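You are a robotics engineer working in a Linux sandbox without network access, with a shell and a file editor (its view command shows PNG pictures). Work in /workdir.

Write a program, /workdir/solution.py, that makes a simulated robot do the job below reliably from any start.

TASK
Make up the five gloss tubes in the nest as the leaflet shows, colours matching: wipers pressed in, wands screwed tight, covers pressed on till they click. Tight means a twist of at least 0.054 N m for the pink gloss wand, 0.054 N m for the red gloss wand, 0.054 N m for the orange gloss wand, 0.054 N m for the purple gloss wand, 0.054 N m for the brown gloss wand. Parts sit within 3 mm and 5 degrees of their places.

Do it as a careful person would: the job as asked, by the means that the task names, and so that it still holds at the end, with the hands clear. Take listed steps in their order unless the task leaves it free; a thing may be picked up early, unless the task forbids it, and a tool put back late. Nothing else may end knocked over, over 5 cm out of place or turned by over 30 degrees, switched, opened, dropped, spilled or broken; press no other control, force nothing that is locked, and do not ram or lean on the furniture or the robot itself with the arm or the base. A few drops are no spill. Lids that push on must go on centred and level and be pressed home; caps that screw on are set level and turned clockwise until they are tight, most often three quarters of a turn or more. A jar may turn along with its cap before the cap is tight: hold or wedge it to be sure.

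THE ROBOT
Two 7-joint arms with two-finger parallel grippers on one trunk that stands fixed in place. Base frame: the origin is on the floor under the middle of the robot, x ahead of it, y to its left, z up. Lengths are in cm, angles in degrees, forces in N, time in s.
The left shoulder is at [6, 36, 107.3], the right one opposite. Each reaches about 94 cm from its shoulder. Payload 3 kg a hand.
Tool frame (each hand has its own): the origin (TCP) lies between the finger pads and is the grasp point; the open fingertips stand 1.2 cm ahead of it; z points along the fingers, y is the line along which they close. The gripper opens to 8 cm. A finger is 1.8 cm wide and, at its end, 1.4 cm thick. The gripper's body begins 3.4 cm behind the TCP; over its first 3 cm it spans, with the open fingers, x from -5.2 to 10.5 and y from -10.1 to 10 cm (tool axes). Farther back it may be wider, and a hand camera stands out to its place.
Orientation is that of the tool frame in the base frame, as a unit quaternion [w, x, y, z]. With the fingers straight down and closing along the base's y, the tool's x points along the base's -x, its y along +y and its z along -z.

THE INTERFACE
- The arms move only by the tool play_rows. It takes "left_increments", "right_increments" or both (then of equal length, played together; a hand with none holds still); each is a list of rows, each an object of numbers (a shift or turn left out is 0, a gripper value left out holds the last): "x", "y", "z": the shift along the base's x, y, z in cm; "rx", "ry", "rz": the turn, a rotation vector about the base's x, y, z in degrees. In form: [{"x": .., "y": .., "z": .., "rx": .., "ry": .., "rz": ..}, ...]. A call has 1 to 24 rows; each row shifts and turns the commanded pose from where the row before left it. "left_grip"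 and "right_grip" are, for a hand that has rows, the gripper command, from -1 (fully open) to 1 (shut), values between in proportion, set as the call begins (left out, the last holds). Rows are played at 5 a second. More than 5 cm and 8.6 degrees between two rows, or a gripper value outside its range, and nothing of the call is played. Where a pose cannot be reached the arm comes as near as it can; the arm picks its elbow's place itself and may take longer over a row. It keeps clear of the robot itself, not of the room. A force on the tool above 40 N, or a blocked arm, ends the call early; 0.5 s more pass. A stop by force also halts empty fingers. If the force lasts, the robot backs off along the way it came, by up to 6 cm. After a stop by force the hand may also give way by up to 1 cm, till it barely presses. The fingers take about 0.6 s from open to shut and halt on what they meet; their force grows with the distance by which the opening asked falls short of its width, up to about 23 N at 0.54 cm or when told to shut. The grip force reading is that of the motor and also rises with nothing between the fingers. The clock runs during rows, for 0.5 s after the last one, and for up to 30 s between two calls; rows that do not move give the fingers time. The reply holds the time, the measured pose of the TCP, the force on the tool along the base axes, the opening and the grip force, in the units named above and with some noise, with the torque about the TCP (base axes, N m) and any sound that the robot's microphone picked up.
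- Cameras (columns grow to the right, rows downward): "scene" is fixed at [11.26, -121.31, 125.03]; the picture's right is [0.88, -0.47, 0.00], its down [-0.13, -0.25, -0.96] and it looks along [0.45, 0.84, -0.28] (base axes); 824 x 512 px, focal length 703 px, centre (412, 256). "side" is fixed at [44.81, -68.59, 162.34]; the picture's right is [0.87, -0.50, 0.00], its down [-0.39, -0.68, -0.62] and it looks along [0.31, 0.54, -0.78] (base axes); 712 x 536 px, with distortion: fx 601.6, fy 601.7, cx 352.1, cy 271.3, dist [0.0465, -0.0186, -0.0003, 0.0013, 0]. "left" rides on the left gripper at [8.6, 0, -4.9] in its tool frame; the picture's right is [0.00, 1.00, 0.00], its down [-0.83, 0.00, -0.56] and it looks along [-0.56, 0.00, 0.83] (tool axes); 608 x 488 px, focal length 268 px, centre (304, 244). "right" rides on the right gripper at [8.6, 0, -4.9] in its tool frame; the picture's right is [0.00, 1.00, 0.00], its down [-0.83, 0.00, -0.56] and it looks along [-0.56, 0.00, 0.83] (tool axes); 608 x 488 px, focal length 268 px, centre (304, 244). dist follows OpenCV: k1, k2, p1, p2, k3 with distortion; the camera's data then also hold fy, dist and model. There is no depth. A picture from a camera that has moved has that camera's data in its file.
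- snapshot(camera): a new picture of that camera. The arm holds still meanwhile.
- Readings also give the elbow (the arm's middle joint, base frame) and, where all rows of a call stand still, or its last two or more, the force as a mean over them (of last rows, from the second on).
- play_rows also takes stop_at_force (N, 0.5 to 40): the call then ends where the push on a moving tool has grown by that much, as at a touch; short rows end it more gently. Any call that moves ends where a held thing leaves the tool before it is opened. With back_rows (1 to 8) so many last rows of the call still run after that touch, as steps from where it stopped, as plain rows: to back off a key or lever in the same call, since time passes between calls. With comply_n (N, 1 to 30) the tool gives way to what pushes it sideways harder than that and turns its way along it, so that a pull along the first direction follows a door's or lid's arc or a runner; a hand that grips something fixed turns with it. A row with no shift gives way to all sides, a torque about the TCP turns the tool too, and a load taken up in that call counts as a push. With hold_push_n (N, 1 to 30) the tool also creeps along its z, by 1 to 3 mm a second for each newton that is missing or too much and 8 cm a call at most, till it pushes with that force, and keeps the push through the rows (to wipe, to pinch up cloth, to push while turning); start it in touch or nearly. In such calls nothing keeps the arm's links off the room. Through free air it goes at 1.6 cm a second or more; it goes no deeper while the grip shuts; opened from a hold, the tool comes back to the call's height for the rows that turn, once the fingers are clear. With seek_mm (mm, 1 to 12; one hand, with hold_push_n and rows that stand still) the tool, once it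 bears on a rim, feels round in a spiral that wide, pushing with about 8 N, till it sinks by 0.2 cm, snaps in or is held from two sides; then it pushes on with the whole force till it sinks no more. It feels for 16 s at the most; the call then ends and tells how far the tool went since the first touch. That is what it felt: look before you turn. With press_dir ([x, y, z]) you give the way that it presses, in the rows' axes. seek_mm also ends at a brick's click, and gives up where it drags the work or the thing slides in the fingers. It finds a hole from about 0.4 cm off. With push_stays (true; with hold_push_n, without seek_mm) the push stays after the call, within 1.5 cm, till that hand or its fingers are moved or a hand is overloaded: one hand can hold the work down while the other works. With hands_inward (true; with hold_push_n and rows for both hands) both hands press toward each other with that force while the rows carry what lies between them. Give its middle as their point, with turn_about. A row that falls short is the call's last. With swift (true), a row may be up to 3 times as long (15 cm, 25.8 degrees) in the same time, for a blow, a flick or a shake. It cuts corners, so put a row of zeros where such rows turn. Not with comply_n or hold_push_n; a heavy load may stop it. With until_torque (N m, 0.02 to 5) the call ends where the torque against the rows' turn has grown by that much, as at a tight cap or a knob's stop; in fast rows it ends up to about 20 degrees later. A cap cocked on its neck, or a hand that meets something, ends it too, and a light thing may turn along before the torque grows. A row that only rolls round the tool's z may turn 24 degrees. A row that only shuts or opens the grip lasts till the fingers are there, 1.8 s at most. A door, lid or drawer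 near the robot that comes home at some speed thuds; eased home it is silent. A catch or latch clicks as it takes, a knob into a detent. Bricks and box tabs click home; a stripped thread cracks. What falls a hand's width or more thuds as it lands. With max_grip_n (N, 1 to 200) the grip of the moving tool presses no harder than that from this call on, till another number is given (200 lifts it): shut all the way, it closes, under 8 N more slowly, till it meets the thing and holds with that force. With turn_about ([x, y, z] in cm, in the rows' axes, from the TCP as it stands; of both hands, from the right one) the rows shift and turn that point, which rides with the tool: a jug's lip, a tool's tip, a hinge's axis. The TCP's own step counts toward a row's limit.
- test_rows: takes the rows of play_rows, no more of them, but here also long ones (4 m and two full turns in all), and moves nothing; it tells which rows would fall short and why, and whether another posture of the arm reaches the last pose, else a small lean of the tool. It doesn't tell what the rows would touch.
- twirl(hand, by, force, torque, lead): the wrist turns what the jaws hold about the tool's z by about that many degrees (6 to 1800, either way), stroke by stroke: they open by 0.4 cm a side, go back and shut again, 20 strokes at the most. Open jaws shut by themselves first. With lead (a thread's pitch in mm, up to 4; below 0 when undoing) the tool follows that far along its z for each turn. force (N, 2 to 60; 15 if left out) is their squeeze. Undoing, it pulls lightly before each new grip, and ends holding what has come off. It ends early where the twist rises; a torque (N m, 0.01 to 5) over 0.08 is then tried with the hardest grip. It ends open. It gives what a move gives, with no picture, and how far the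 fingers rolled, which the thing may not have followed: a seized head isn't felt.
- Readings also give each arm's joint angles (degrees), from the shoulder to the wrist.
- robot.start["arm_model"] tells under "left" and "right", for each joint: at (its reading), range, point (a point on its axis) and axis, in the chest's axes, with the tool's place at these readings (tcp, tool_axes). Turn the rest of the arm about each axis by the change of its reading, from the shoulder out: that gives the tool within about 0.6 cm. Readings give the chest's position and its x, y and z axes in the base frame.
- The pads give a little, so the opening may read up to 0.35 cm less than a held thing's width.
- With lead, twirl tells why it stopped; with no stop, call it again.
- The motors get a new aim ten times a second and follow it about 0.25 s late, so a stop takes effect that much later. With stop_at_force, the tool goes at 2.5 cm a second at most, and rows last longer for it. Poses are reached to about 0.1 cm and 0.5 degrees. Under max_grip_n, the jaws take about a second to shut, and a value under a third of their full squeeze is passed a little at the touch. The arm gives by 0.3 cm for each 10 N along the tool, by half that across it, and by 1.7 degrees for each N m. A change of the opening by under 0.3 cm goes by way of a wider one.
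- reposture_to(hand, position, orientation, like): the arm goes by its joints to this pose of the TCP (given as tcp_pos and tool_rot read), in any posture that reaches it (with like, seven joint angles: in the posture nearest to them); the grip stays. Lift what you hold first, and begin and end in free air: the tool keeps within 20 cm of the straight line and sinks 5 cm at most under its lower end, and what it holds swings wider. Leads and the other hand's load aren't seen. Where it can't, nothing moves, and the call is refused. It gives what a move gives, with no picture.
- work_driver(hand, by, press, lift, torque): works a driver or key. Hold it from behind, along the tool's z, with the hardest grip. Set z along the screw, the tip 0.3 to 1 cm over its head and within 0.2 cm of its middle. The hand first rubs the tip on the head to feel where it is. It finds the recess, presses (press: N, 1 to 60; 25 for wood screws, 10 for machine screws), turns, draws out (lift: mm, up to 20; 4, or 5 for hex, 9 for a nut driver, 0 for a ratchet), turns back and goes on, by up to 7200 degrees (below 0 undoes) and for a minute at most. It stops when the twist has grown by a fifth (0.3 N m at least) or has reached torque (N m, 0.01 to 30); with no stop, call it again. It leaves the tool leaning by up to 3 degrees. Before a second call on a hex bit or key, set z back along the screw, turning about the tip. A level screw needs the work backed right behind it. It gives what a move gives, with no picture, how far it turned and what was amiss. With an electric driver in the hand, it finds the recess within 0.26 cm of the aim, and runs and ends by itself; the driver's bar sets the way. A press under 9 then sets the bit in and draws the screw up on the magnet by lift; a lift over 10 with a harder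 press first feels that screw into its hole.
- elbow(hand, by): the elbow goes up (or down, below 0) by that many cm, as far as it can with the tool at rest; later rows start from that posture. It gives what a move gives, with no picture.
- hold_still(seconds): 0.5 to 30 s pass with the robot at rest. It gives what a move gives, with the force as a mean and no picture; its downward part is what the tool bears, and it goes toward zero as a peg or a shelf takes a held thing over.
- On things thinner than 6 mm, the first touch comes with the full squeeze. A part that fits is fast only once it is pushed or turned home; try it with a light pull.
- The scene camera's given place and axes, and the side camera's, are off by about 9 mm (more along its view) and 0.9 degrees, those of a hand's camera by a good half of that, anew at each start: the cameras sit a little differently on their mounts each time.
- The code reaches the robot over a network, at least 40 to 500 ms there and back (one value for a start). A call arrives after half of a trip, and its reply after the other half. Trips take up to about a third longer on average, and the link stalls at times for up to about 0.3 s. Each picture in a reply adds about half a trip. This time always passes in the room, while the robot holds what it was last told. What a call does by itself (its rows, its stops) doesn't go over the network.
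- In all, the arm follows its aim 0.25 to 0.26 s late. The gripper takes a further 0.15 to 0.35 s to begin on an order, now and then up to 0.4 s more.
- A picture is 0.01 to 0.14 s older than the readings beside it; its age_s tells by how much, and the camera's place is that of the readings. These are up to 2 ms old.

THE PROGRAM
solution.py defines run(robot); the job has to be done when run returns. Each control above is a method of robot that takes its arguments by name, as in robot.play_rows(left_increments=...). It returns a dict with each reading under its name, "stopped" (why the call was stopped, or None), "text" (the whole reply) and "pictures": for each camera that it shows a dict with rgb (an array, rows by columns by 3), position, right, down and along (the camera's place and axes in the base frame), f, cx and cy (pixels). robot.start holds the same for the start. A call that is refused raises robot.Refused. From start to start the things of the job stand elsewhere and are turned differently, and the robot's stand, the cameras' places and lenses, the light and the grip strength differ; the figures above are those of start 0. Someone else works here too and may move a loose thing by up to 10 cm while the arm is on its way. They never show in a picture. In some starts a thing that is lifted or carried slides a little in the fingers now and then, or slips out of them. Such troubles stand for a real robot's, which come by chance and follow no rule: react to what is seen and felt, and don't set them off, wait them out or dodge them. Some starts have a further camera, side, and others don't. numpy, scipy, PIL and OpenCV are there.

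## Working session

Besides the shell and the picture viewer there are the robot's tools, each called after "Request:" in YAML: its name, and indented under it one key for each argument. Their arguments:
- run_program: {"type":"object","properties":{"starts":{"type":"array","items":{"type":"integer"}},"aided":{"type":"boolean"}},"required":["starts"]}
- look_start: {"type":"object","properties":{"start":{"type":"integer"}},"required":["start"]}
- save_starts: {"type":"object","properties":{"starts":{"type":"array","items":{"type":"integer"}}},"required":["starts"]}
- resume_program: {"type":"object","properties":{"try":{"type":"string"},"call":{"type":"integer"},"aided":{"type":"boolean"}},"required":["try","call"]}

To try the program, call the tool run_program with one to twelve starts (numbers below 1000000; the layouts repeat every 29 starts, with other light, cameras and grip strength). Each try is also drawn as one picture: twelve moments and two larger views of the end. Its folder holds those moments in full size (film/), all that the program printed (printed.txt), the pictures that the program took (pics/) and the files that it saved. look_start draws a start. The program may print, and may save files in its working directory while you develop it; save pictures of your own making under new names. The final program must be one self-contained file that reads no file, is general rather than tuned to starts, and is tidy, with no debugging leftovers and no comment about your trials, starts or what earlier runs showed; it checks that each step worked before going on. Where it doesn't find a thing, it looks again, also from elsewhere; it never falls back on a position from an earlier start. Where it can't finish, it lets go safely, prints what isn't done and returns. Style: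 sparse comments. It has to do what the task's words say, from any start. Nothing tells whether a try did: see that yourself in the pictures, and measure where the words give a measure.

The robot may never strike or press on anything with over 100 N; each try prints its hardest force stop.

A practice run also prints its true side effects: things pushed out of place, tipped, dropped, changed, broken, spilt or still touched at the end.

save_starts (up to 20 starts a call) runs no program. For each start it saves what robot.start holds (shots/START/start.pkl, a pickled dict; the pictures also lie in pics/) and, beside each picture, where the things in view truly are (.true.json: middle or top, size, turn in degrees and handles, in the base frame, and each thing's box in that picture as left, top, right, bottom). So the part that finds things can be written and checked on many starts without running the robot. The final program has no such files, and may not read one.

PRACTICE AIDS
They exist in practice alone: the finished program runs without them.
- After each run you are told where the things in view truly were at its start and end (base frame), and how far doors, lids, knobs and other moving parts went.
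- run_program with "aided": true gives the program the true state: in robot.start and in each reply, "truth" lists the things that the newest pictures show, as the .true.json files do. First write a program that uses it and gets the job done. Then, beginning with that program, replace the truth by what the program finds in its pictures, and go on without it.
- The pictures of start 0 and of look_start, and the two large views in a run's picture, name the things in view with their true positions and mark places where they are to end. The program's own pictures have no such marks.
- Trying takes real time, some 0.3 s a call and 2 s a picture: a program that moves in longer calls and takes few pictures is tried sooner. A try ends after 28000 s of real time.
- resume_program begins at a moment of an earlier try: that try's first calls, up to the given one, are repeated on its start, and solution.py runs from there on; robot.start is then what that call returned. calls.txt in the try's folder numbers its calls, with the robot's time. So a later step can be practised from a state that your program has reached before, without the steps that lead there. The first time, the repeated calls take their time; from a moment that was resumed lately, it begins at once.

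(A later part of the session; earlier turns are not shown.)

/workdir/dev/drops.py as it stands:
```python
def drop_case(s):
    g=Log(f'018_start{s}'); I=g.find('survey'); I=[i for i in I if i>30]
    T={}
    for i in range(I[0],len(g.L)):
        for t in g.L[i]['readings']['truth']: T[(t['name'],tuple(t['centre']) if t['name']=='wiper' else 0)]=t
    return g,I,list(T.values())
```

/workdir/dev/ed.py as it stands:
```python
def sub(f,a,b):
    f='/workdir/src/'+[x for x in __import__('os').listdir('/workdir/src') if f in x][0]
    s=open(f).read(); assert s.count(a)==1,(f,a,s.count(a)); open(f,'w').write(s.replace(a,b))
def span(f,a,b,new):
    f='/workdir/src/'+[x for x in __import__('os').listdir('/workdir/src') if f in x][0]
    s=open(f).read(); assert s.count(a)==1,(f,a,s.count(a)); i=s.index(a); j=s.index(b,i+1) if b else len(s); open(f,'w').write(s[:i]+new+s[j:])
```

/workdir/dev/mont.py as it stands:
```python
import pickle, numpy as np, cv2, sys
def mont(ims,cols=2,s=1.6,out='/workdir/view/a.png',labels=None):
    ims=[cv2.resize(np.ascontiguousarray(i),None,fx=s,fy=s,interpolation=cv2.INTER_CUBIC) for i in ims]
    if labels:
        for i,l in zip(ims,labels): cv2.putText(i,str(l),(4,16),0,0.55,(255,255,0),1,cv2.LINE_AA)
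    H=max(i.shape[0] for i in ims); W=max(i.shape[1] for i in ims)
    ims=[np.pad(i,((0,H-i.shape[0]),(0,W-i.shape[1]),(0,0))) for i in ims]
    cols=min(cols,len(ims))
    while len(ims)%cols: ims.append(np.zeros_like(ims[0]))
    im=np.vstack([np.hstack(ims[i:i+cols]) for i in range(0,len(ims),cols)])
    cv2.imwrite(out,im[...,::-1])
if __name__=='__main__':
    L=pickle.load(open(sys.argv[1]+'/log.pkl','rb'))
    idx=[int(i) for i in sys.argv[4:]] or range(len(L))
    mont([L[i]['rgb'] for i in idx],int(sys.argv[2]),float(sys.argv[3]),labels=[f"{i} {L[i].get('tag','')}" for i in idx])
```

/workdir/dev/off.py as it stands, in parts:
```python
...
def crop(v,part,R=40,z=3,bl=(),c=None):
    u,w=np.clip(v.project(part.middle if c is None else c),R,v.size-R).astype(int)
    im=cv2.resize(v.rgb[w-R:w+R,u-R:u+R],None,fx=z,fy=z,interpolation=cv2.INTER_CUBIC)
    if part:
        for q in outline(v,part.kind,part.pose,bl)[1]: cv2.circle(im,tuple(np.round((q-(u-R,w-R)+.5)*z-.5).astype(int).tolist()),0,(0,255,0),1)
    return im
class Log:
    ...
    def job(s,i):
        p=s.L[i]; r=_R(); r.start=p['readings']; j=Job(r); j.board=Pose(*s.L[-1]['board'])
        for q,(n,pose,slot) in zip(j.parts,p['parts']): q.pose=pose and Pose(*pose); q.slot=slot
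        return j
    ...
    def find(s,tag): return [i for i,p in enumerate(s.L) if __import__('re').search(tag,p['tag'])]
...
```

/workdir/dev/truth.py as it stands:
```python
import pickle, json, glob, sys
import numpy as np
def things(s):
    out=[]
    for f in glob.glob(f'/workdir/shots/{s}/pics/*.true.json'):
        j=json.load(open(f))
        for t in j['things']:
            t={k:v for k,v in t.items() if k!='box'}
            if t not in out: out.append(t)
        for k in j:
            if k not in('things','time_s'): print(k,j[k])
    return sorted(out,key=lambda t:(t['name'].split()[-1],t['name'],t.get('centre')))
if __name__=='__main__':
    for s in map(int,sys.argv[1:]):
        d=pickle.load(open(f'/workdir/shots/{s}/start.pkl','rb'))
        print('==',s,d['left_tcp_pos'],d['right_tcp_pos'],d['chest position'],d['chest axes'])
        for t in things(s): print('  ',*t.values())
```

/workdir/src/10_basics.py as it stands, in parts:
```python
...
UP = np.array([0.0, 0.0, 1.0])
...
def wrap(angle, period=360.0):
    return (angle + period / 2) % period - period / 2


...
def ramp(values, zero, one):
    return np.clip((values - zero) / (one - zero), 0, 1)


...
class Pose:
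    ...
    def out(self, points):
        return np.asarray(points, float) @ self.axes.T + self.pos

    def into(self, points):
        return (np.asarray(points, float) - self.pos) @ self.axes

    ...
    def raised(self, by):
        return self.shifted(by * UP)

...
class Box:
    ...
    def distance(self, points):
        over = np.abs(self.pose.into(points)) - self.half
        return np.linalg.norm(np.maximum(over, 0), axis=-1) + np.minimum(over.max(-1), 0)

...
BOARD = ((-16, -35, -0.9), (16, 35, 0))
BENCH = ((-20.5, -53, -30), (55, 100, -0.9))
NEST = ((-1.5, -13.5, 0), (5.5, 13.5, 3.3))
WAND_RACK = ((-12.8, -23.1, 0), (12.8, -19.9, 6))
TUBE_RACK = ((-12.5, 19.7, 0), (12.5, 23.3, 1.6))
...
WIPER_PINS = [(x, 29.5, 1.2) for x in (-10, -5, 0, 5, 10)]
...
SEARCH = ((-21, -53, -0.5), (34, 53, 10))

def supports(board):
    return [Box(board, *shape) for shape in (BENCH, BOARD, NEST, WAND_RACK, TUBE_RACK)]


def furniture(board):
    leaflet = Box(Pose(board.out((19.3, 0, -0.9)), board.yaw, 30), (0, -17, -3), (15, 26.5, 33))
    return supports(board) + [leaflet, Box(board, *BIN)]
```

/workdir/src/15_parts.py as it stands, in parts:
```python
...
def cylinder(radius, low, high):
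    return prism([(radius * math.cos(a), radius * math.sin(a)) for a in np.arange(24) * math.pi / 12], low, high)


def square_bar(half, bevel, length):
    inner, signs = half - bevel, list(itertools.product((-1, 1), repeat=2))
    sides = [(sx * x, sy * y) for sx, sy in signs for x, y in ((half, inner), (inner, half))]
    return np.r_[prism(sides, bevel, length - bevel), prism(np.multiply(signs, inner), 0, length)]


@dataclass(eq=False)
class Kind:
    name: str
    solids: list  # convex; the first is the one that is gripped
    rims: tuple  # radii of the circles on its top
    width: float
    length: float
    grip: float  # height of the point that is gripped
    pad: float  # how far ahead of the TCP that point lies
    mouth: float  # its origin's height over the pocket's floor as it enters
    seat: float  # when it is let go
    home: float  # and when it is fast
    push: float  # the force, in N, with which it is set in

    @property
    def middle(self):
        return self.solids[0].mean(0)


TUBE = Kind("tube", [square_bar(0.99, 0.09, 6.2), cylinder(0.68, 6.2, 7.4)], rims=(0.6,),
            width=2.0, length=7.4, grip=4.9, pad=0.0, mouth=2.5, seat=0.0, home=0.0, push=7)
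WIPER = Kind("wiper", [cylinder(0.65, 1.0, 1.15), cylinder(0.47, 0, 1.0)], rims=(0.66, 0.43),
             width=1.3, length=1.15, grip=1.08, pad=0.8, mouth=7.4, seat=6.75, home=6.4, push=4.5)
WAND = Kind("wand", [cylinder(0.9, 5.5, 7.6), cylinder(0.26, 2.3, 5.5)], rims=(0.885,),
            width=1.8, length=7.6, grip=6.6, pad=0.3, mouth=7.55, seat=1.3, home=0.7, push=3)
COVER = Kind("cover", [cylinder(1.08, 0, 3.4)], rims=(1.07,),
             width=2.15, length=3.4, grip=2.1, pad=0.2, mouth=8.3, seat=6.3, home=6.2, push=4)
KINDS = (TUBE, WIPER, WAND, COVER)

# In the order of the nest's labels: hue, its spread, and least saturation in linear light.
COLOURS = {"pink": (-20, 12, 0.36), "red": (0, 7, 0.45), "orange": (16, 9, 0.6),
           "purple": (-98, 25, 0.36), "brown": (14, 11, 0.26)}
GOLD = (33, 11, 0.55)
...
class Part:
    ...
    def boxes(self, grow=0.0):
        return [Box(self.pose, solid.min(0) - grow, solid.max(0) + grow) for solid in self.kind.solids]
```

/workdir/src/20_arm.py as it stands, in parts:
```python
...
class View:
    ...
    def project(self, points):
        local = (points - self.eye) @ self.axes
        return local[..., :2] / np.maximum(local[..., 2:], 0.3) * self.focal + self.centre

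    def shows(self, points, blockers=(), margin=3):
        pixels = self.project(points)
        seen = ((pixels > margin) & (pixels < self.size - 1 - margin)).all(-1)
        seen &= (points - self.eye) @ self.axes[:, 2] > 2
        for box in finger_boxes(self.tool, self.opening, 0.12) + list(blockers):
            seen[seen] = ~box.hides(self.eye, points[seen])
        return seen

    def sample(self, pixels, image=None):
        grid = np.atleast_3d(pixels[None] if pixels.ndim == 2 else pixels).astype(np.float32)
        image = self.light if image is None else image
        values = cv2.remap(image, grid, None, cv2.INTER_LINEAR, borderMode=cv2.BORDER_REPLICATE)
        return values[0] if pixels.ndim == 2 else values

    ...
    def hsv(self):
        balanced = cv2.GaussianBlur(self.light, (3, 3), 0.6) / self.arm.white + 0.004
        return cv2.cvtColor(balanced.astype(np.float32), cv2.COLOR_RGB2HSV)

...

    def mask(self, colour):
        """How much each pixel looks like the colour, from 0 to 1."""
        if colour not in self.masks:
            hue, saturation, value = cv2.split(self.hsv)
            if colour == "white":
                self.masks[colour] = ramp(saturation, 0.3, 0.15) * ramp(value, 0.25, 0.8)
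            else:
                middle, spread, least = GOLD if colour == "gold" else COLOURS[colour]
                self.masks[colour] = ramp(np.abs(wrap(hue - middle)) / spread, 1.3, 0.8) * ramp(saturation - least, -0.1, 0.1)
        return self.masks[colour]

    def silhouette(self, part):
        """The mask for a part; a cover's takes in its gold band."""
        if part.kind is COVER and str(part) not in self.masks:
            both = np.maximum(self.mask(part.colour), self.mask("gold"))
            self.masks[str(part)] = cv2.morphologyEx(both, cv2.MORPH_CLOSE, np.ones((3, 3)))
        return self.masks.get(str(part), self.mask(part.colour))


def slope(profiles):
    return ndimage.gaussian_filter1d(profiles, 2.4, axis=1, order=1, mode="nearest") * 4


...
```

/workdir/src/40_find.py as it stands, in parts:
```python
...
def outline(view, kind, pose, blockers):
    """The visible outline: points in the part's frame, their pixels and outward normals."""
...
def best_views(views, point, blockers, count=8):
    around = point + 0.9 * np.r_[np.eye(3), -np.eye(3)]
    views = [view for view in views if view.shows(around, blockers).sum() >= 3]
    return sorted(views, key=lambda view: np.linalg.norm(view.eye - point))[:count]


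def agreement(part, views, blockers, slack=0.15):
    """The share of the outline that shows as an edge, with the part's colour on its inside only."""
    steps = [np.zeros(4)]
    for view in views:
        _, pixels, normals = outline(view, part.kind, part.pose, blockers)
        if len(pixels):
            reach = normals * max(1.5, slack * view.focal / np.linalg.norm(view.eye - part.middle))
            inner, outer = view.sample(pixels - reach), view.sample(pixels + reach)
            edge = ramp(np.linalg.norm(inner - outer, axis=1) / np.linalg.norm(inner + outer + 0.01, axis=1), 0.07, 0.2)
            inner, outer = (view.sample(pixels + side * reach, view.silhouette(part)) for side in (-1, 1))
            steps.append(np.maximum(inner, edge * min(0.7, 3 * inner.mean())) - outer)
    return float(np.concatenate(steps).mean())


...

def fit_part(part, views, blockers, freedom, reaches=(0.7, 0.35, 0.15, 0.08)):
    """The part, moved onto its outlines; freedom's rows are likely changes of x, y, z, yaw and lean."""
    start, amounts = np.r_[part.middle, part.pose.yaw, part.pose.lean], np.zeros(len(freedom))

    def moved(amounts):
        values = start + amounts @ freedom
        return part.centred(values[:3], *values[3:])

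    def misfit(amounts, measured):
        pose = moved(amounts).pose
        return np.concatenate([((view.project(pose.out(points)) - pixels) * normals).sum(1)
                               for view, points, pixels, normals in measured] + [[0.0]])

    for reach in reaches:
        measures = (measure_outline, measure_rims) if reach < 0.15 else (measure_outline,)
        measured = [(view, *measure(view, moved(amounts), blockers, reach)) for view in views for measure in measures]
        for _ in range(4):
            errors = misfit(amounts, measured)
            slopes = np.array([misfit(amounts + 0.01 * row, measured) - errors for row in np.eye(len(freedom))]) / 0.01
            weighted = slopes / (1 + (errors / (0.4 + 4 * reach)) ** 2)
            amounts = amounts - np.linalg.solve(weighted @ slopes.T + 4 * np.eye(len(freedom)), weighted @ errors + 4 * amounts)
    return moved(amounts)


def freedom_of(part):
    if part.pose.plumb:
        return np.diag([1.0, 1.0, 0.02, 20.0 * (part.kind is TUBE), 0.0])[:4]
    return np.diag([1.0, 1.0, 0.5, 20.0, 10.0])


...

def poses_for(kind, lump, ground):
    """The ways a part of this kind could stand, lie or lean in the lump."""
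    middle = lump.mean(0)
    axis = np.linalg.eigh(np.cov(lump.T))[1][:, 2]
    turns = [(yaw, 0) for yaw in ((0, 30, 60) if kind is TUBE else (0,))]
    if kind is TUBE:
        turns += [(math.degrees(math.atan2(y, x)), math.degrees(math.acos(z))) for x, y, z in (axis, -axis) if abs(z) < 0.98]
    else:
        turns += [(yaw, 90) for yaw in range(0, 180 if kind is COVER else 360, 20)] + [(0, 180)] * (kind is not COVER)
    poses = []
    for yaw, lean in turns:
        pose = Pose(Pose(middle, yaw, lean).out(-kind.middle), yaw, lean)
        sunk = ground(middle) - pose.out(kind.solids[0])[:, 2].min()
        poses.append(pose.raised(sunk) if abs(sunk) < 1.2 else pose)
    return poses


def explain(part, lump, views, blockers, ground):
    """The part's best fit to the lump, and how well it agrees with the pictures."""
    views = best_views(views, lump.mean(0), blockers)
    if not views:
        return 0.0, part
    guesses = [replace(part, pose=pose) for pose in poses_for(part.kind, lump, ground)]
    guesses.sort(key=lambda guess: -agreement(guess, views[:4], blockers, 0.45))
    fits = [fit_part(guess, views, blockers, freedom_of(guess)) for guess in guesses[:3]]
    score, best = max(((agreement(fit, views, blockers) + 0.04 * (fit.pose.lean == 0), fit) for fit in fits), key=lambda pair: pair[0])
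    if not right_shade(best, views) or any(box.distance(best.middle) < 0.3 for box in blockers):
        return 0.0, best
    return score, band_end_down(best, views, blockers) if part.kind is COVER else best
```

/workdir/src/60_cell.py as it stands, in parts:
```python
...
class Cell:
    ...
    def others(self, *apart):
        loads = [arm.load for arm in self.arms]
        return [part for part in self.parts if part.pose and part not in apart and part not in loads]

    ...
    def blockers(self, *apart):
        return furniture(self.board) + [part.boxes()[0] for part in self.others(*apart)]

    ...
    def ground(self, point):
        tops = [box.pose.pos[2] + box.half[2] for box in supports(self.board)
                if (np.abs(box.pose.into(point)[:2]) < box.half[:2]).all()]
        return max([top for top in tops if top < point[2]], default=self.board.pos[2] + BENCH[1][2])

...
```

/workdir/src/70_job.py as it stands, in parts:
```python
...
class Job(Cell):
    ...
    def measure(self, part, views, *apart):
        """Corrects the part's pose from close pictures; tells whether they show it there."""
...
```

View /workdir/view/a.png

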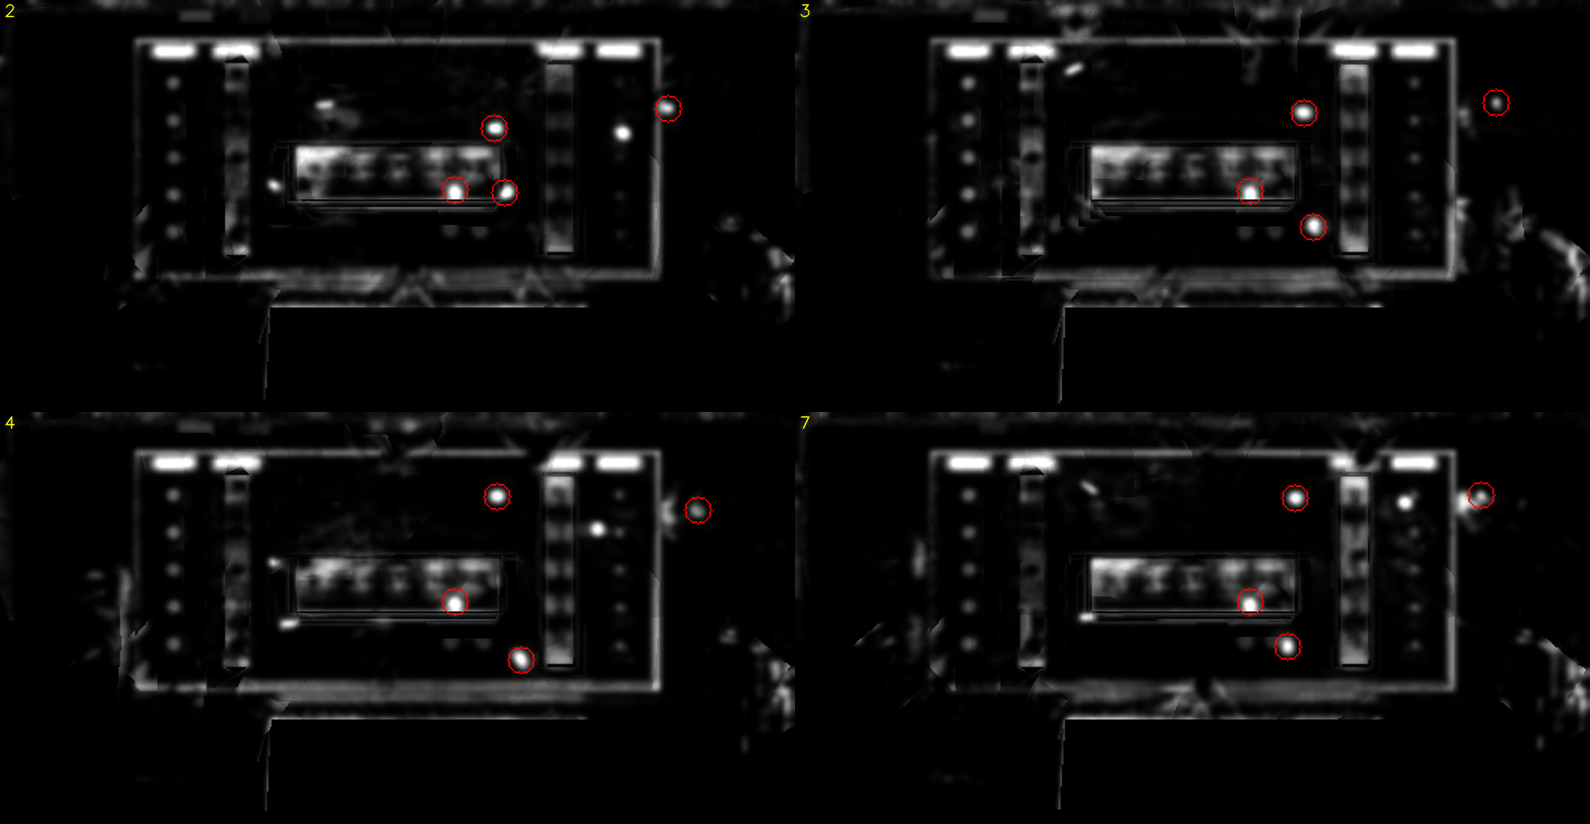

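```bash
cd /workdir && python - <<'E'
exec(open('/workdir/dev/ed.py').read())
span('40_','def poses_for','def explain','''def white_specks(views, board, blockers, known):
    """Small bright spots just above the ground, without the known boxes; each as a lump of one point."""
    grid = np.stack(np.meshgrid(*(np.arange(a, b, 0.2) for a, b in np.transpose(SEARCH)[:2]), 0.0, indexing="ij"), -1)[:, :, 0]
    for low, high in SUPPORTS:
        grid[((grid > low) & (grid < high))[..., :2].all(-1), 2] = high[2] + 0.8
    points, total, count = board.out(grid), 0.0, 1.0
    for view in views:
        _, saturation, value = cv2.split(view.sample(view.project(points), view.hsv))
        bright = ramp(ndimage.white_tophat(np.log(value), 9), 0.05, 0.4) * ramp(saturation, 0.4, 0.25)
        seen = view.shows(points, blockers) & (np.linalg.norm(points - view.eye, axis=-1) < 45)
        total, count = total + seen * ndimage.gaussian_filter(bright, 1.8), count + seen
    spots = np.minimum(*(ndimage.white_tophat(total / count, bar) for bar in ((1, 11), (11, 1))))
    tops = (spots == ndimage.maximum_filter(spots, 7)) & (spots > 0.12)
    found = points[tops][np.argsort(-spots[tops])]
    return [point[None] for point in found if all(box.distance(point) > 0.3 for box in known)][:8]


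def poses_for(kind, lump, ground):
    """The ways a part of this kind could stand, lie or lean in the lump."""
    middle = lump.mean(0)
    turns = [(yaw, lean) for lean in kind.leans for yaw in (range(0, 360, 20) if 0 < lean < 180 else (0,))]
    if kind is TUBE:
        axis = np.linalg.eigh(np.cov(lump.T))[1][:, 2]
        turns += [(30, 0), (60, 0)]
        turns += [(math.degrees(math.atan2(y, x)), math.degrees(math.acos(z))) for x, y, z in (axis, -axis) if abs(z) < 0.98]
    body = np.concatenate(kind.solids if kind is WIPER else kind.solids[:1])
    poses = []
    for yaw, lean in turns:
        pose = Pose(Pose(middle, yaw, lean).out(-body.mean(0)), yaw, lean)
        sunk = ground(middle) - pose.out(body)[:, 2].min()
        poses.append(pose.raised(sunk) if abs(sunk) < 1.2 else pose)
    return poses


''')
sub('10_','''def supports(board):
    return [Box(board, *shape) for shape in (BENCH, BOARD, NEST, WAND_RACK, TUBE_RACK)]
''','''def supports(board):
    return [Box(board, *shape) for shape in SUPPORTS]
''')
sub('10_','BIN = (','SUPPORTS = (BENCH, BOARD, NEST, WAND_RACK, TUBE_RACK)\nBIN = (')
span('15_','@dataclass(eq=False)\nclass Kind','# In the order of the nest','''@dataclass(eq=False)
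class Kind:
    name: str
    solids: list  # convex; the first is the one that is gripped
    rims: tuple  # radii of the circles on its top
    leans: tuple  # those at which it comes to rest
    width: float
    length: float
    grip: float  # height of the point that is gripped
    pad: float  # how far ahead of the TCP that point lies
    mouth: float  # its origin's height over the pocket's floor as it enters
    seat: float  # when it is let go
    home: float  # and when it is fast
    push: float  # the force, in N, with which it is set in
    squeeze: float = 200

    @property
    def middle(self):
        return self.solids[0].mean(0)


TUBE = Kind("tube", [square_bar(0.99, 0.09, 6.2), cylinder(0.68, 6.2, 7.4)], rims=(0.6,), leans=(0,),
            width=2.0, length=7.4, grip=4.9, pad=0.0, mouth=2.5, seat=0.0, home=0.0, push=7)
WIPER = Kind("wiper", [cylinder(0.65, 1.0, 1.15), cylinder(0.47, 0, 1.0)], rims=(0.66, 0.43), leans=(0, 81, 180),
             width=1.3, length=1.15, grip=1.08, pad=0.8, mouth=7.4, seat=6.75, home=6.4, push=4.5, squeeze=13)
WAND = Kind("wand", [cylinder(0.9, 5.5, 7.6), cylinder(0.26, 2.3, 5.5)], rims=(0.885,), leans=(0, 25, 47, 70, 90, 115, 180),
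            width=1.8, length=7.6, grip=6.6, pad=0.3, mouth=7.55, seat=1.3, home=0.7, push=3)
COVER = Kind("cover", [cylinder(1.08, 0, 3.4)], rims=(1.07,), leans=(0, 90),
             width=2.15, length=3.4, grip=2.1, pad=0.2, mouth=8.3, seat=6.3, home=6.2, push=4)
KINDS = (TUBE, WIPER, WAND, COVER)

''')
E
cat > dev/t_wip.py <<'E'
exec(open('/workdir/dev/off.py').read()); exec(open('/workdir/dev/drops.py').read())
if len(sys.argv)>1: exec(open(sys.argv[1]).read())
for s in (2,3,4,7):
    g,I,T=drop_case(s); j=g.job(len(g.L)-1); vs=[g.view(i) for i in I]
    for p in j.parts:
        if p.kind is WIPER: p.pose=None
    known=[b for p in j.others() for b in p.boxes(.2)]; bl=j.blockers(); false=[]
    for lump in white_specks(vs,j.board,furniture(j.board),known):
        t=min([t for t in T if t['name']=='wiper'],key=lambda t:np.linalg.norm(t['centre']-lump[0])); real=np.linalg.norm(t['centre']-lump[0])<1
        R=[]
        for lean in (0,81,180):
            WIPER.leans=(lean,); R.append(explain(Part(WIPER,'white'),lump,vs,bl,j.ground))
        sc,p=max(R,key=lambda r:r[0])
        if real: print(s,j.board.into(lump[0]),t['tilt'],np.array([r[0] for r in R]),round(p.pose.lean),'OK ' if abs(p.pose.lean-t['tilt'])<15 else 'BAD',p.pose.out(.575*UP)-t['centre'])
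        else: false.append(f'{np.round(j.board.into(lump[0])[:2]).astype(int).tolist()}:{sc:.2f}')
    print('   other',*false)
E
python dev/t_wip.py
```

```text
2 [ 4.6 14.4  0.8] 81 [0.61 0.59 0.  ] 0 BAD [-0.09  0.21  0.04]
2 [-4.  12.8  0.8] 81 [0.64 0.77 0.  ] 79 OK  [0.03 0.06 0.08]
2 [4.8 7.6 4.1] 0 [0.26 0.29 0.  ] 85 BAD [ 0.59 -0.1  -0.09]
2 [-6.6 36.  -0.1] 81 [0.27 0.32 0.  ] 88 OK  [-0.16  0.05  0.54]
   other [-4, 30]:0.65 [4, -17]:0.42 [12, -21]:0.14 [16, 51]:0.13
3 [5.  7.6 4.1] 0 [0.29 0.3  0.  ] 87 BAD [0.38 0.   0.01]
3 [-6.2 14.6  0.8] 180 [0.57 0.56 0.  ] 0 BAD [-0.11  0.06 -0.13]
3 [ 8.8 16.   0.8] 180 [0.66 0.58 0.  ] 0 BAD [-0.1  -0.03 -0.12]
3 [-7.4 40.4 -0.1] 81 [0.27 0.28 0.  ] 85 OK  [-0.07  0.16  0.3 ]
   other [-12, -16]:0.40 [20, 24]:0.00 [12, -21]:0.13 [5, -13]:0.19
4 [11.8 16.4  0.8] 180 [0.66 0.51 0.  ] 0 BAD [-0.07 -0.08 -0.05]
4 [4.6 7.6 4.1] 0 [0.23 0.   0.  ] 0 OK  [0.75 0.09 0.05]
4 [-10.   13.2   0.8] 180 [0.58 0.53 0.  ] 0 BAD [-0.09 -0.13 -0.05]
4 [-7.8 39.6 -0.1] 0 [0.34 0.   0.  ] 0 OK  [ 0.12 -0.05 -0.05]
   other [-6, 27]:0.68 [-1, -17]:0.35 [16, 51]:0.16 [20, -17]:0.00
7 [-9.6 13.6  0.8] 180 [0.54 0.54 0.  ] 83 BAD [ 0.13  0.06 -0.02]
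7 [4.8 7.6 4.1] 0 [0.29 0.29 0.  ] 0 OK  [0.29 0.09 0.08]
7 [10.2 12.8  0.8] 180 [0.6  0.55 0.  ] 0 BAD [-0.1  -0.04 -0.01]
7 [-9.8 38.4 -0.1] 81 [0.23 0.22 0.  ] 0 BAD [0.38 0.25 0.1 ]
   other [-9, 28]:0.55 [6, -14]:0.48 [-11, -13]:0.47 [10, 48]:0.27
```

```bash
cd /workdir && python - <<'E'
exec(open('/workdir/dev/ed.py').read())
sub('15_','[cylinder(0.65, 1.0, 1.15), cylinder(0.47, 0, 1.0)]','[cylinder(0.47, 0, 1.0), cylinder(0.65, 1.0, 1.15)]')
sub('15_','the first is the one that is gripped','the first is its bulk')
exec(open('/workdir/dev/off.py').read()); exec(open('/workdir/dev/drops.py').read())
ims=[];lab=[]
for s in (2,4):
    g,I,T=drop_case(s); j=g.job(len(g.L)-1)
    for t in T:
        if t['name']!='wiper': continue
        J=[i for i,p in enumerate(g.L) if p['tag']==f"close {t['centre']}"]; c=np.array(t['centre'])
        for i in J:
            v=g.view(i); ims.append(crop(v,None,30,2.5,(),c)); lab.append(f"{s} {t['tilt']} {np.linalg.norm(v.eye-c):.0f}")
            v.rgb=cv2.cvtColor((v.mask('white')*255).astype(np.uint8),cv2.COLOR_GRAY2RGB); ims.append(crop(v,None,30,2.5,(),c)); lab.append('')
mont(ims,10,1,'/workdir/view/a.png',lab)
E
python dev/t_wip.py
```

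```text
2 [ 4.6 14.4  0.8] 81 [0.61 0.59 0.57] 0 BAD [-0.09  0.21  0.04]
2 [-4.  12.8  0.8] 81 [0.64 0.77 0.55] 79 OK  [0.03 0.06 0.08]
2 [4.8 7.6 4.1] 0 [0.26 0.29 0.28] 86 BAD [ 0.61 -0.07 -0.09]
2 [-6.6 36.  -0.1] 81 [0.27 0.37 0.31] 80 OK  [-0.25 -0.08  0.67]
   other [-4, 30]:0.65 [4, -17]:0.38 [12, -21]:0.14 [16, 51]:0.13
3 [5.  7.6 4.1] 0 [0.29 0.29 0.23] 0 OK  [-0.02  0.09 -0.03]
3 [-6.2 14.6  0.8] 180 [0.57 0.55 0.78] 180 OK  [ 0.04  0.04 -0.1 ]
3 [ 8.8 16.   0.8] 180 [0.66 0.58 0.79] 180 OK  [ 0.07  0.06 -0.11]
3 [-7.4 40.4 -0.1] 81 [0.27 0.28 0.17] 83 OK  [-0.01  0.2   0.29]
   other [-12, -16]:0.39 [20, 24]:0.00 [12, -21]:0.12 [5, -13]:0.19
4 [11.8 16.4  0.8] 180 [0.66 0.51 0.71] 180 OK  [ 0.1  -0.   -0.03]
4 [4.6 7.6 4.1] 0 [0.23 0.   0.24] 180 BAD [ 0.73 -0.01  0.05]
4 [-10.   13.2   0.8] 180 [0.58 0.53 0.74] 180 OK  [ 0.05 -0.02 -0.03]
4 [-7.8 39.6 -0.1] 0 [0.34 0.   0.  ] 0 OK  [ 0.12 -0.05 -0.05]
   other [-6, 27]:0.68 [-1, -17]:0.35 [16, 51]:0.16 [20, -17]:0.00
7 [-9.6 13.6  0.8] 180 [0.53 0.54 0.71] 180 OK  [0.08 0.01 0.01]
7 [4.8 7.6 4.1] 0 [0.29 0.29 0.25] 0 OK  [0.29 0.09 0.08]
7 [10.2 12.8  0.8] 180 [0.6  0.56 0.67] 180 OK  [0.1  0.02 0.  ]
7 [-9.8 38.4 -0.1] 81 [0.23 0.22 0.2 ] 0 BAD [0.38 0.25 0.1 ]
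   other [-9, 28]:0.67 [6, -14]:0.47 [-11, -13]:0.35 [10, 48]:0.27
```

View /workdir/view/a.png

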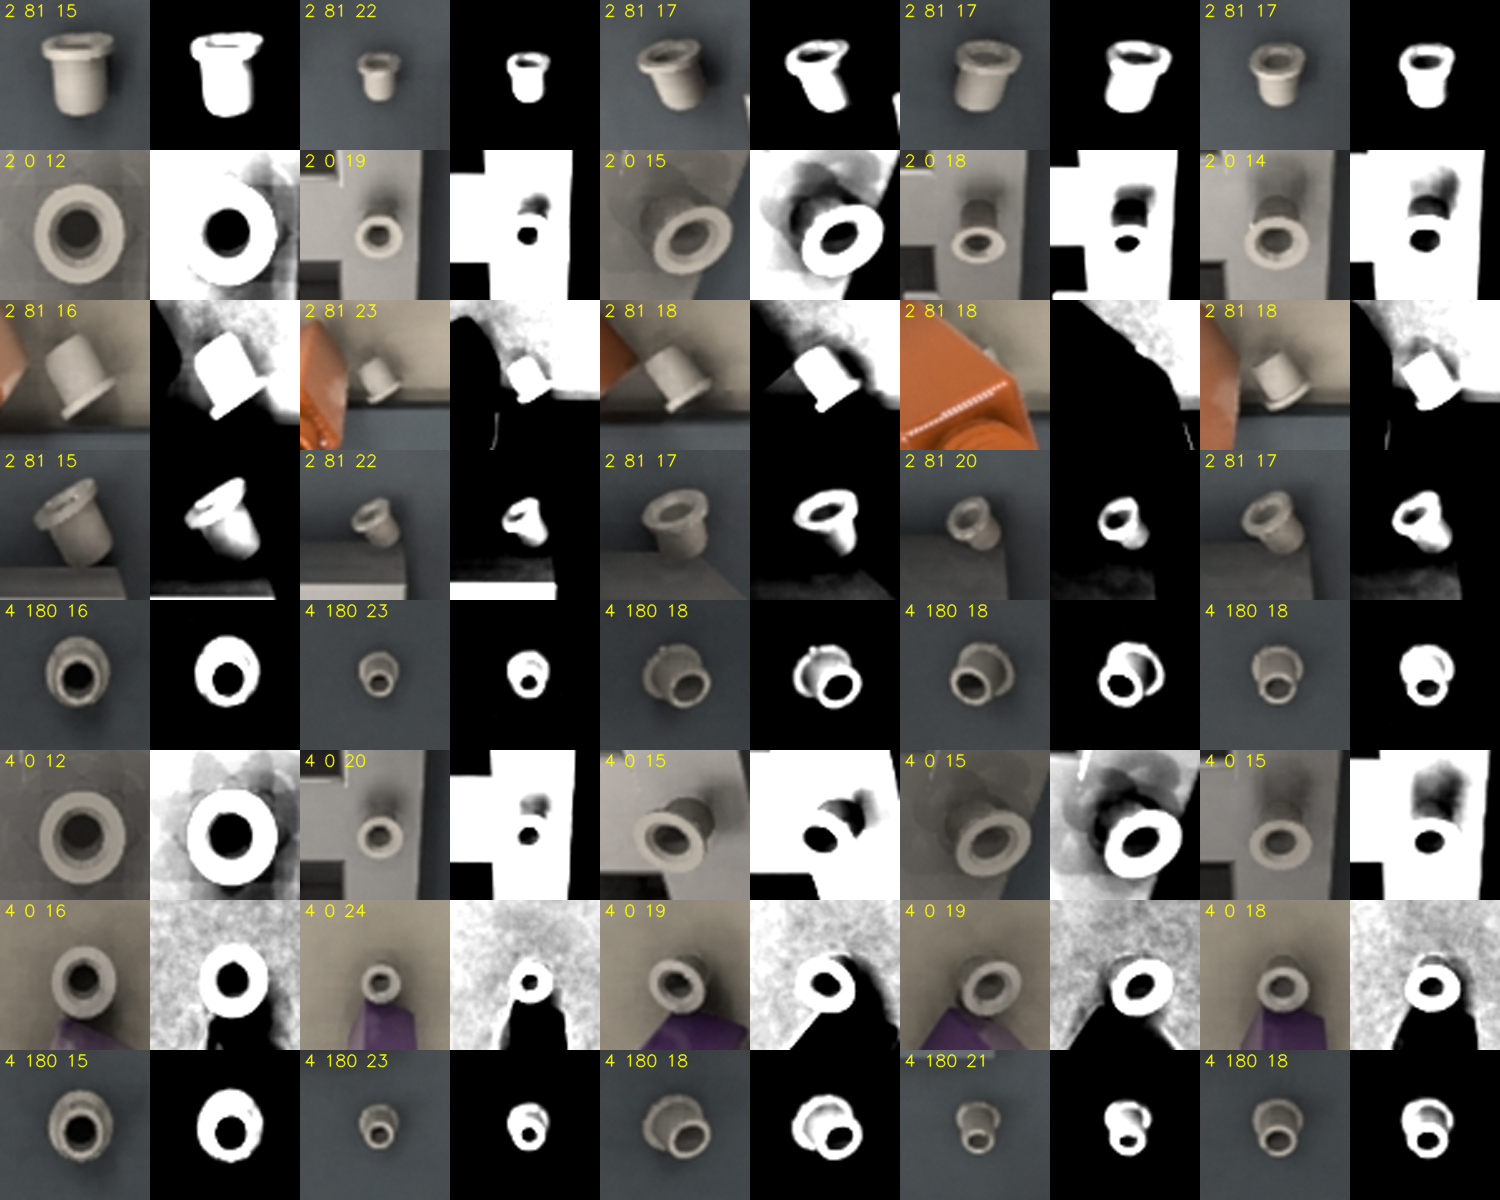

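```bash
cd /workdir && python - <<'E'
exec(open('/workdir/dev/ed.py').read())
span('20_','    def mask(self, colour)','\n\ndef slope','''    def mask(self, colour):
        """How much each pixel looks like the colour, from 0 to 1."""
        if colour not in self.masks:
            hue, saturation, _ = cv2.split(self.hsv)
            middle, spread, least = GOLD if colour == "gold" else COLOURS[colour]
            self.masks[colour] = ramp(np.abs(wrap(hue - middle)) / spread, 1.3, 0.8) * ramp(saturation - least, -0.1, 0.1)
        return self.masks[colour]

    @functools.cached_property
    def whiteness(self):
        return np.log(self.hsv[..., 2] * (1 - self.hsv[..., 1]) + 0.05)

    def silhouette(self, part):
        """An image that falls by 1 or more across the part's outline."""
        if str(part) not in self.masks:
            image = GAIN * self.whiteness if part.kind is WIPER else self.mask(part.colour)
            if part.kind is COVER:
                image = cv2.morphologyEx(np.maximum(image, self.mask("gold")), cv2.MORPH_CLOSE, np.ones((3, 3)))
            self.masks[str(part)] = image
        return self.masks[str(part)]
GAIN=4
''')
sub('40_','''            steps.append(np.maximum(inner, edge * min(0.7, 3 * inner.mean())) - outer)
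''','''            if part.kind is WIPER:
                steps.append(np.tanh(np.maximum(inner - outer, 0)))
            else:
                steps.append(np.maximum(inner, edge * min(0.7, 3 * inner.mean())) - outer)
''')
E
cat > dev/t_wip.py <<'E'
exec(open('/workdir/dev/off.py').read()); exec(open('/workdir/dev/drops.py').read())
exec(sys.argv[1])
for s in (2,3,4,7):
    g,I,T=drop_case(s); j=g.job(len(g.L)-1); vs=[g.view(i) for i in I]
    for p in j.parts:
        if p.kind is WIPER: p.pose=None
    known=[b for p in j.others() for b in p.boxes(.2)]; bl=j.blockers(); false=[]
    for lump in white_specks(vs,j.board,furniture(j.board),known):
        t=min([t for t in T if t['name']=='wiper'],key=lambda t:np.linalg.norm(t['centre']-lump[0])); real=np.linalg.norm(t['centre']-lump[0])<1
        out=[]
        for V in [vs]+[[g.view(i) for i,p in enumerate(g.L) if p['tag']==f"close {t['centre']}"]]*int(real):
            R=[]
            for lean in (0,81,180):
                WIPER.leans=(lean,); R.append(explain(Part(WIPER,'white'),lump,V,bl,j.ground))
            sc,p=max(R,key=lambda r:r[0])
            out+=[np.array([r[0] for r in R]),round(p.pose.lean),'OK ' if abs(p.pose.lean-t['tilt'])<15 else 'BAD',p.pose.out(.575*UP)-t['centre']]
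        if real: print(s,round(j.board.into(lump[0])[2]),t['tilt'],*out)
        else: false.append(f'{np.round(j.board.into(lump[0])[:2]).astype(int).tolist()}:{sc:.2f}')
    print('   other',*false)
E
(python dev/t_wip.py GAIN=4 > /tmp/a.txt & python dev/t_wip.py GAIN=2 > /tmp/b.txt; wait); cat /tmp/a.txt /tmp/b.txt | tr -s ' '
```

```text
2 1 81 [0.84 0.93 0.78] 81 OK [-0.02 0.06 0.12] [0.85 0.94 0.76] 80 OK [0.01 0.01 0.04]
2 1 81 [0.74 0.81 0.71] 94 OK [0.02 0.15 0.1 ] [0.72 0.98 0.75] 82 OK [0.05 0.05 0.08]
2 4 0 [0.75 0.78 0.41] 59 BAD [ 0.34 -0.1 0.26] [0.79 0.58 0.51] 0 OK [ 0.02 -0.01 0.02]
2 0 81 [0.74 0.72 0.72] 0 BAD [-0.18 -0.16 0.04] [0.91 0.85 0.61] 0 BAD [-0. 0.06 0.04]
 other [-4, 30]:0.90 [4, -17]:0.51 [12, -21]:0.33 [16, 51]:0.34
3 4 0 [0.75 0.73 0.44] 0 OK [-0.03 0.11 -0.04] [0.47 0.57 0.39] 92 BAD [ 0.47 -0.21 -0.24]
3 1 180 [0.78 0.74 0.94] 180 OK [ 0.04 0.04 -0.1 ] [0.82 0. 0.98] 180 OK [ 0.03 0.02 -0.11]
3 1 180 [0.8 0.77 0.95] 180 OK [ 0.07 0.06 -0.1 ] [0.83 0.72 0.98] 180 OK [ 0.02 0.02 -0.11]
3 0 81 [0.64 0.63 0.5 ] 0 BAD [ 0.03 0.03 -0.02] [0.67 0.68 0.56] 98 BAD [0.11 0.01 0.08]
 other [-12, -16]:0.48 [20, 24]:0.00 [12, -21]:0.32 [5, -13]:0.34
4 1 180 [0.83 0.7 0.94] 180 OK [ 0.1 -0.01 -0.03] [0.88 0. 0.98] 180 OK [ 0.04 -0.04 -0.04]
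4 4 0 [0.68 0.67 0.45] 0 OK [ 0.06 -0.07 0.05] [0.78 0.52 0.53] 0 OK [ 0.05 -0.07 0.03]
4 1 180 [0.77 0.73 0.93] 180 OK [ 0.05 -0.02 -0.03] [0.85 0.67 0.98] 180 OK [ 0.01 -0.01 -0.04]
4 0 0 [0.87 0.66 0.5 ] 0 OK [ 0.13 -0.05 -0.05] [0.85 0.7 0.57] 0 OK [ 0.12 -0.06 -0.03]
 other [-6, 27]:0.90 [-1, -17]:0.43 [16, 51]:0.30 [20, -17]:0.00
7 1 180 [0.74 0.76 0.94] 180 OK [0.07 0.01 0.01] [0.87 0.7 0.98] 180 OK [ 0.08 -0.01 0.01]
7 4 0 [0.7 0.56 0.48] 0 OK [ 0.06 -0.01 0.08] [0.81 0.59 0.53] 0 OK [0.09 0.01 0.08]
7 1 180 [0.82 0.78 0.93] 180 OK [0.09 0.02 0.01] [0.91 0.8 0.98] 180 OK [0.07 0. 0.01]
7 0 81 [0.55 0.55 0.45] 76 OK [0.38 0.18 0.28] [0.66 0.68 0.56] 94 OK [0.07 0.05 0.32]
 other [-9, 28]:0.93 [6, -14]:0.57 [-11, -13]:0.58 [10, 48]:0.46
2 1 81 [0.76 0.9 0.72] 81 OK [-0.01 0.06 0.11] [0.78 0.92 0.7 ] 80 OK [0.01 0.01 0.04]
2 1 81 [0.69 0.76 0.64] 91 OK [0.01 0.13 0.14] [0.66 0.96 0.71] 82 OK [0.05 0.05 0.08]
2 4 0 [0.7 0.71 0.37] 62 BAD [0.34 0.14 0.24] [0.36 0.51 0.46] 86 BAD [ 0.22 -0.16 0.21]
2 0 81 [0.62 0.58 0.58] 0 BAD [-0.18 -0.15 0.04] [0.83 0.78 0.56] 0 BAD [-0.01 0.06 0.04]
 other [-4, 30]:0.87 [4, -17]:0.45 [12, -21]:0.22 [16, 51]:0.25
3 4 0 [0.71 0.65 0.39] 0 OK [-0.03 0.11 -0.04] [0.41 0.46 0.35] 87 BAD [ 0.17 -0.1 0.06]
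3 1 180 [0.72 0.69 0.9 ] 180 OK [ 0.04 0.04 -0.1 ] [0.8 0.66 0.96] 180 OK [ 0.03 0.02 -0.11]
3 1 180 [0.74 0.71 0.92] 180 OK [ 0.07 0.06 -0.1 ] [0.8 0.64 0.95] 180 OK [ 0.02 0.02 -0.11]
3 0 81 [0.56 0.54 0.41] 0 BAD [ 0.03 -0.01 -0.02] [0.58 0.61 0.5 ] 91 OK [-0. 0.01 0.04]
 other [-12, -16]:0.43 [20, 24]:0.00 [12, -21]:0.25 [5, -13]:0.29
4 1 180 [0.77 0.64 0.88] 180 OK [ 0.1 -0.01 -0.03] [0.84 0. 0.96] 180 OK [ 0.04 -0.04 -0.04]
4 4 0 [0.63 0.58 0.36] 0 OK [ 0.06 -0.07 0.05] [0.69 0.46 0.44] 0 OK [ 0.05 -0.07 0.03]
4 1 180 [0.7 0.66 0.88] 180 OK [ 0.05 -0.02 -0.03] [0.82 0.65 0.96] 180 OK [ 0.01 -0.01 -0.04]
4 0 0 [0.77 0.53 0.44] 0 OK [ 0.13 -0.05 -0.05] [0.81 0.63 0.53] 0 OK [ 0.12 -0.06 -0.03]
 other [-6, 27]:0.87 [-1, -17]:0.40 [16, 51]:0.25 [20, -17]:0.00
7 1 180 [0.66 0.69 0.88] 180 OK [0.07 0.01 0.01] [0.84 0.65 0.95] 180 OK [ 0.08 -0.01 0.01]
7 4 0 [0.64 0.63 0.38] 0 OK [ 0.06 -0.01 0.08] [0.72 0.52 0.46] 0 OK [0.09 0.01 0.08]
7 1 180 [0.74 0.7 0.86] 180 OK [0.09 0.02 0. ] [0.87 0.75 0.95] 180 OK [0.07 0. 0.01]
7 0 81 [0.44 0.43 0.35] 0 BAD [0.4 0.01 0.09] [0.56 0.62 0.49] 101 BAD [ 0.02 -0.02 0.28]
 other [-9, 28]:0.87 [6, -14]:0.53 [-11, -13]:0.00 [10, 48]:0.40
```

```bash
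cd /workdir && python - <<'E'
exec(open('/workdir/dev/ed.py').read())
sub('40_','high[2] + 0.8','high[2] + 1.0')
sub('40_','''    return np.diag([1.0, 1.0, 0.5, 20.0, 10.0])''','''    return np.diag([1.0, 1.0, 0.03, 20.0, 1.0] if part.kind is WIPER else [1.0, 1.0, 0.5, 20.0, 10.0])''')
sub('40_','''    guesses.sort(key=lambda guess: -agreement(guess, views[:4], blockers, 0.45))
    fits = [fit_part(guess, views, blockers, freedom_of(guess)) for guess in guesses[:3]]
''','''    slack = min(0.45, part.kind.length / 6)
    guesses.sort(key=lambda guess: -agreement(guess, views[:4], blockers, slack))
    fits = [fit_part(guess, views, blockers, freedom_of(guess), (1.6 * slack, 0.8 * slack, 0.15, 0.08)) for guess in guesses[:3]]
''')
sub('40_','freedom, reaches=(0.7, 0.35, 0.15, 0.08)):','freedom, reaches):')
E
(python dev/t_wip.py GAIN=4 > /tmp/a.txt & python dev/t_wip.py GAIN=7 > /tmp/b.txt; wait); cat /tmp/a.txt /tmp/b.txt | tr -s ' ' | grep -v "^. 1 180.*OK.*OK"
```

```text
2 1 81 [0.77 0.92 0.71] 81 OK [0.03 0.06 0.06] [0.74 0.98 0.74] 81 OK [0.05 0.05 0.05]
2 1 81 [0.84 0.91 0.76] 81 OK [-0.01 0.05 0.06] [0.84 0.94 0.82] 81 OK [0.01 0.01 0.04]
2 4 0 [0.74 0.55 0.41] 0 OK [ 0. -0.01 0.03] [0.35 0.54 0.34] 81 BAD [0.64 0.35 0.05]
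2 0 81 [0.72 0.69 0.74] 180 BAD [-0.17 -0.09 0.04] [0.94 0.93 0.84] 0 BAD [-0.12 -0. 0.04]
 other [-3, 30]:0.90 [3, -17]:0.46 [12, -21]:0.32 [-7, -10]:0.58
3 4 0 [0.75 0.62 0.44] 0 OK [-0.03 0.11 -0.04] [0.45 0.51 0.39] 81 BAD [ 0.09 -0.14 -0.01]
3 0 81 [0.58 0.59 0.5 ] 81 OK [ 0.17 0.01 -0.02] [0.65 0.68 0.55] 81 OK [ 0.06 -0.01 -0.01]
 other [-12, -16]:0.43 [20, 24]:0.00 [12, -21]:0.30 [20, -1]:0.00
4 4 0 [0.67 0.52 0.38] 0 OK [ 0.06 -0.08 0.05] [0.35 0.57 0.53] 81 BAD [ 0.62 -0.54 0.07]
4 0 0 [0.87 0. 0.5 ] 0 OK [ 0.13 -0.05 -0.05] [0.85 0.62 0.57] 0 OK [ 0.12 -0.06 -0.03]
 other [-6, 27]:0.90 [-1, -16]:0.47 [16, 51]:0.29 [21, -17]:0.00
7 4 0 [0.7 0.57 0.41] 0 OK [ 0.06 -0.01 0.08] [0.81 0.55 0.53] 0 OK [0.09 0.01 0.08]
7 0 81 [0.4 0.43 0.45] 180 BAD [0.13 0.09 0.09] [0.66 0.61 0.55] 0 BAD [0.03 0.04 0.09]
 other [-9, 28]:0.91 [-11, -13]:0.52 [6, -14]:0.54 [10, 47]:0.43
2 1 81 [0.79 0.93 0.74] 81 OK [0.04 0.06 0.06] [0.77 0.98 0.76] 81 OK [0.05 0.05 0.05]
2 1 81 [0.86 0.92 0.78] 81 OK [-0. 0.05 0.06] [0.87 0.95 0.87] 81 OK [0.01 0.01 0.04]
2 4 0 [0.75 0.58 0.43] 0 OK [ 0. -0.01 0.03] [0.37 0.57 0.36] 81 BAD [0.64 0.36 0.05]
2 0 81 [0.78 0.72 0.79] 180 BAD [-0.16 -0.1 0.04] [0.97 0.94 0.89] 0 BAD [-0.12 -0. 0.04]
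 other [-3, 30]:0.92 [3, -17]:0.52 [12, -21]:0.36 [-7, -10]:0.62
3 4 0 [0.76 0.65 0.45] 0 OK [-0.03 0.11 -0.04] [0.48 0.54 0.39] 81 BAD [ 0.1 -0.13 -0.01]
3 0 81 [0.62 0.63 0.53] 81 OK [ 0.08 0.07 -0.02] [0.68 0.71 0.57] 81 OK [ 0.06 -0.01 -0.01]
 other [-12, -16]:0.46 [20, 24]:0.00 [12, -21]:0.38 [20, -1]:0.00
4 4 0 [0.7 0.55 0.4 ] 0 OK [ 0.06 -0.08 0.05] [0.38 0.61 0.56] 81 BAD [ 0.62 -0.54 0.07]
4 0 0 [0.9 0. 0.53] 0 OK [ 0.13 -0.05 -0.05] [0.85 0.64 0.59] 0 OK [ 0.12 -0.06 -0.03]
 other [-6, 27]:0.91 [-1, -16]:0.50 [16, 51]:0.35 [21, -17]:0.00
7 4 0 [0.72 0.6 0.43] 0 OK [ 0.06 -0.01 0.08] [0.84 0.57 0.56] 0 OK [0.09 0.01 0.08]
7 0 81 [0.42 0.47 0.49] 180 BAD [0.12 0.1 0.09] [0.72 0.66 0.59] 0 BAD [0.02 0.04 0.09]
 other [-9, 28]:0.92 [-11, -13]:0.55 [6, -14]:0.57 [10, 47]:0.49
```

```bash
cd /workdir && sed -i '/^GAIN=4$/d; s/GAIN \* self.whiteness/3 * self.whiteness/' src/20_arm.py && python - <<'E'
exec(open('/workdir/dev/off.py').read()); exec(open('/workdir/dev/drops.py').read())
def pins(j,vs):
    for p in j.parts:
        if p.kind is WIPER: p.pose=None
    o=[]
    for pin in j.board.out(WIPER_PINS):
        q=Part(WIPER,'white',Pose(pin)); o.append(agreement(q,best_views(vs,q.middle,j.blockers(),5),j.blockers()))
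    return np.array(o)
for s in (2,3,4,7):
    g,I,T=drop_case(s); print(s,'empty',pins(g.job(len(g.L)-1),[g.view(i) for i in I]))
E=[]
for r in sorted(glob.glob('runs/01[78]_*')):
    g=Log(r[5:]); print(r,pins(g.job(19),[g.view(i) for i in g.find('survey') if i<18]),end=' ')
    I=g.find('^pick white wiper'); A=[]
    for i in I:
        if i-1 not in I and i+1 in I:
            j=g.job(i); vs=[g.view(i),g.view(i+1)]
            p=min([p for p in j.parts if p.kind is WIPER and p.pose],key=lambda p:np.linalg.norm((p.pose.pos-vs[1].tool.pos)[:2])); b=p.pose.pos
            j.measure(p,vs); E.append(p.pose.pos-b); A.append(agreement(p,vs,j.blockers(p)))
    print(np.array(A))
print(np.mean(E,0),np.std(E,0),np.abs(E).max(0))
E
```

```text
2 empty [0.17 0.21 0.18 0.12 0.09]
3 empty [0.16 0.18 0.25 0.19 0.17]
4 empty [0.12 0.21 0.19 0.12 0.14]
7 empty [0.2  0.19 0.23 0.14 0.08]
runs/017_start58 [0.89 0.94 0.9  0.96 0.96] [0.94 0.95 0.96 0.95 0.95]
runs/017_start59 [0.93 0.95 0.89 0.95 0.95] [0.95 0.95 0.95 0.95 0.95]
runs/017_start63 [0.9  0.94 0.91 0.95 0.95] [0.95 0.95 0.95 0.95 0.96]
runs/017_start67 [0.93 0.92 0.95 0.94 0.94] [0.96 0.96 0.96 0.96 0.96]
runs/017_start69 [0.88 0.91 0.87 0.93 0.91] [0.96 0.95 0.95 0.96 0.95]
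runs/017_start72 [0.89 0.93 0.96 0.93 0.93] [0.96 0.96 0.96 0.96 0.96]
runs/017_start76 [0.94 0.92 0.91 0.95 0.94] [0.95 0.95 0.95 0.96 0.95]
runs/017_start78 [0.91 0.92 0.92 0.92 0.92] [0.95 0.95 0.94 0.95 0.95]
runs/017_start80 [0.96 0.93 0.96 0.93 0.94] [0.96 0.96 0.96 0.96 0.96]
runs/017_start81 [0.91 0.92 0.89 0.91 0.94] [0.95 0.95 0.95 0.95 0.95]
runs/017_start82 [0.94 0.89 0.93 0.88 0.86] [0.94 0.96 0.95 0.96 0.96]
runs/017_start86 [0.9  0.91 0.85 0.71 0.9 ] [0.96 0.96 0.96 0.96 0.96]
runs/018_start2 [0.91 0.93 0.93 0.93 0.93] [0.96]
runs/018_start3 [0.89 0.91 0.91 0.9  0.89] [0.96]
runs/018_start4 [0.9  0.93 0.93 0.89 0.88] [0.95]
runs/018_start7 [0.89 0.96 0.91 0.86 0.87] [0.95]
[-0.02 -0.    0.01] [0.03 0.03 0.  ] [0.09 0.09 0.01]
```

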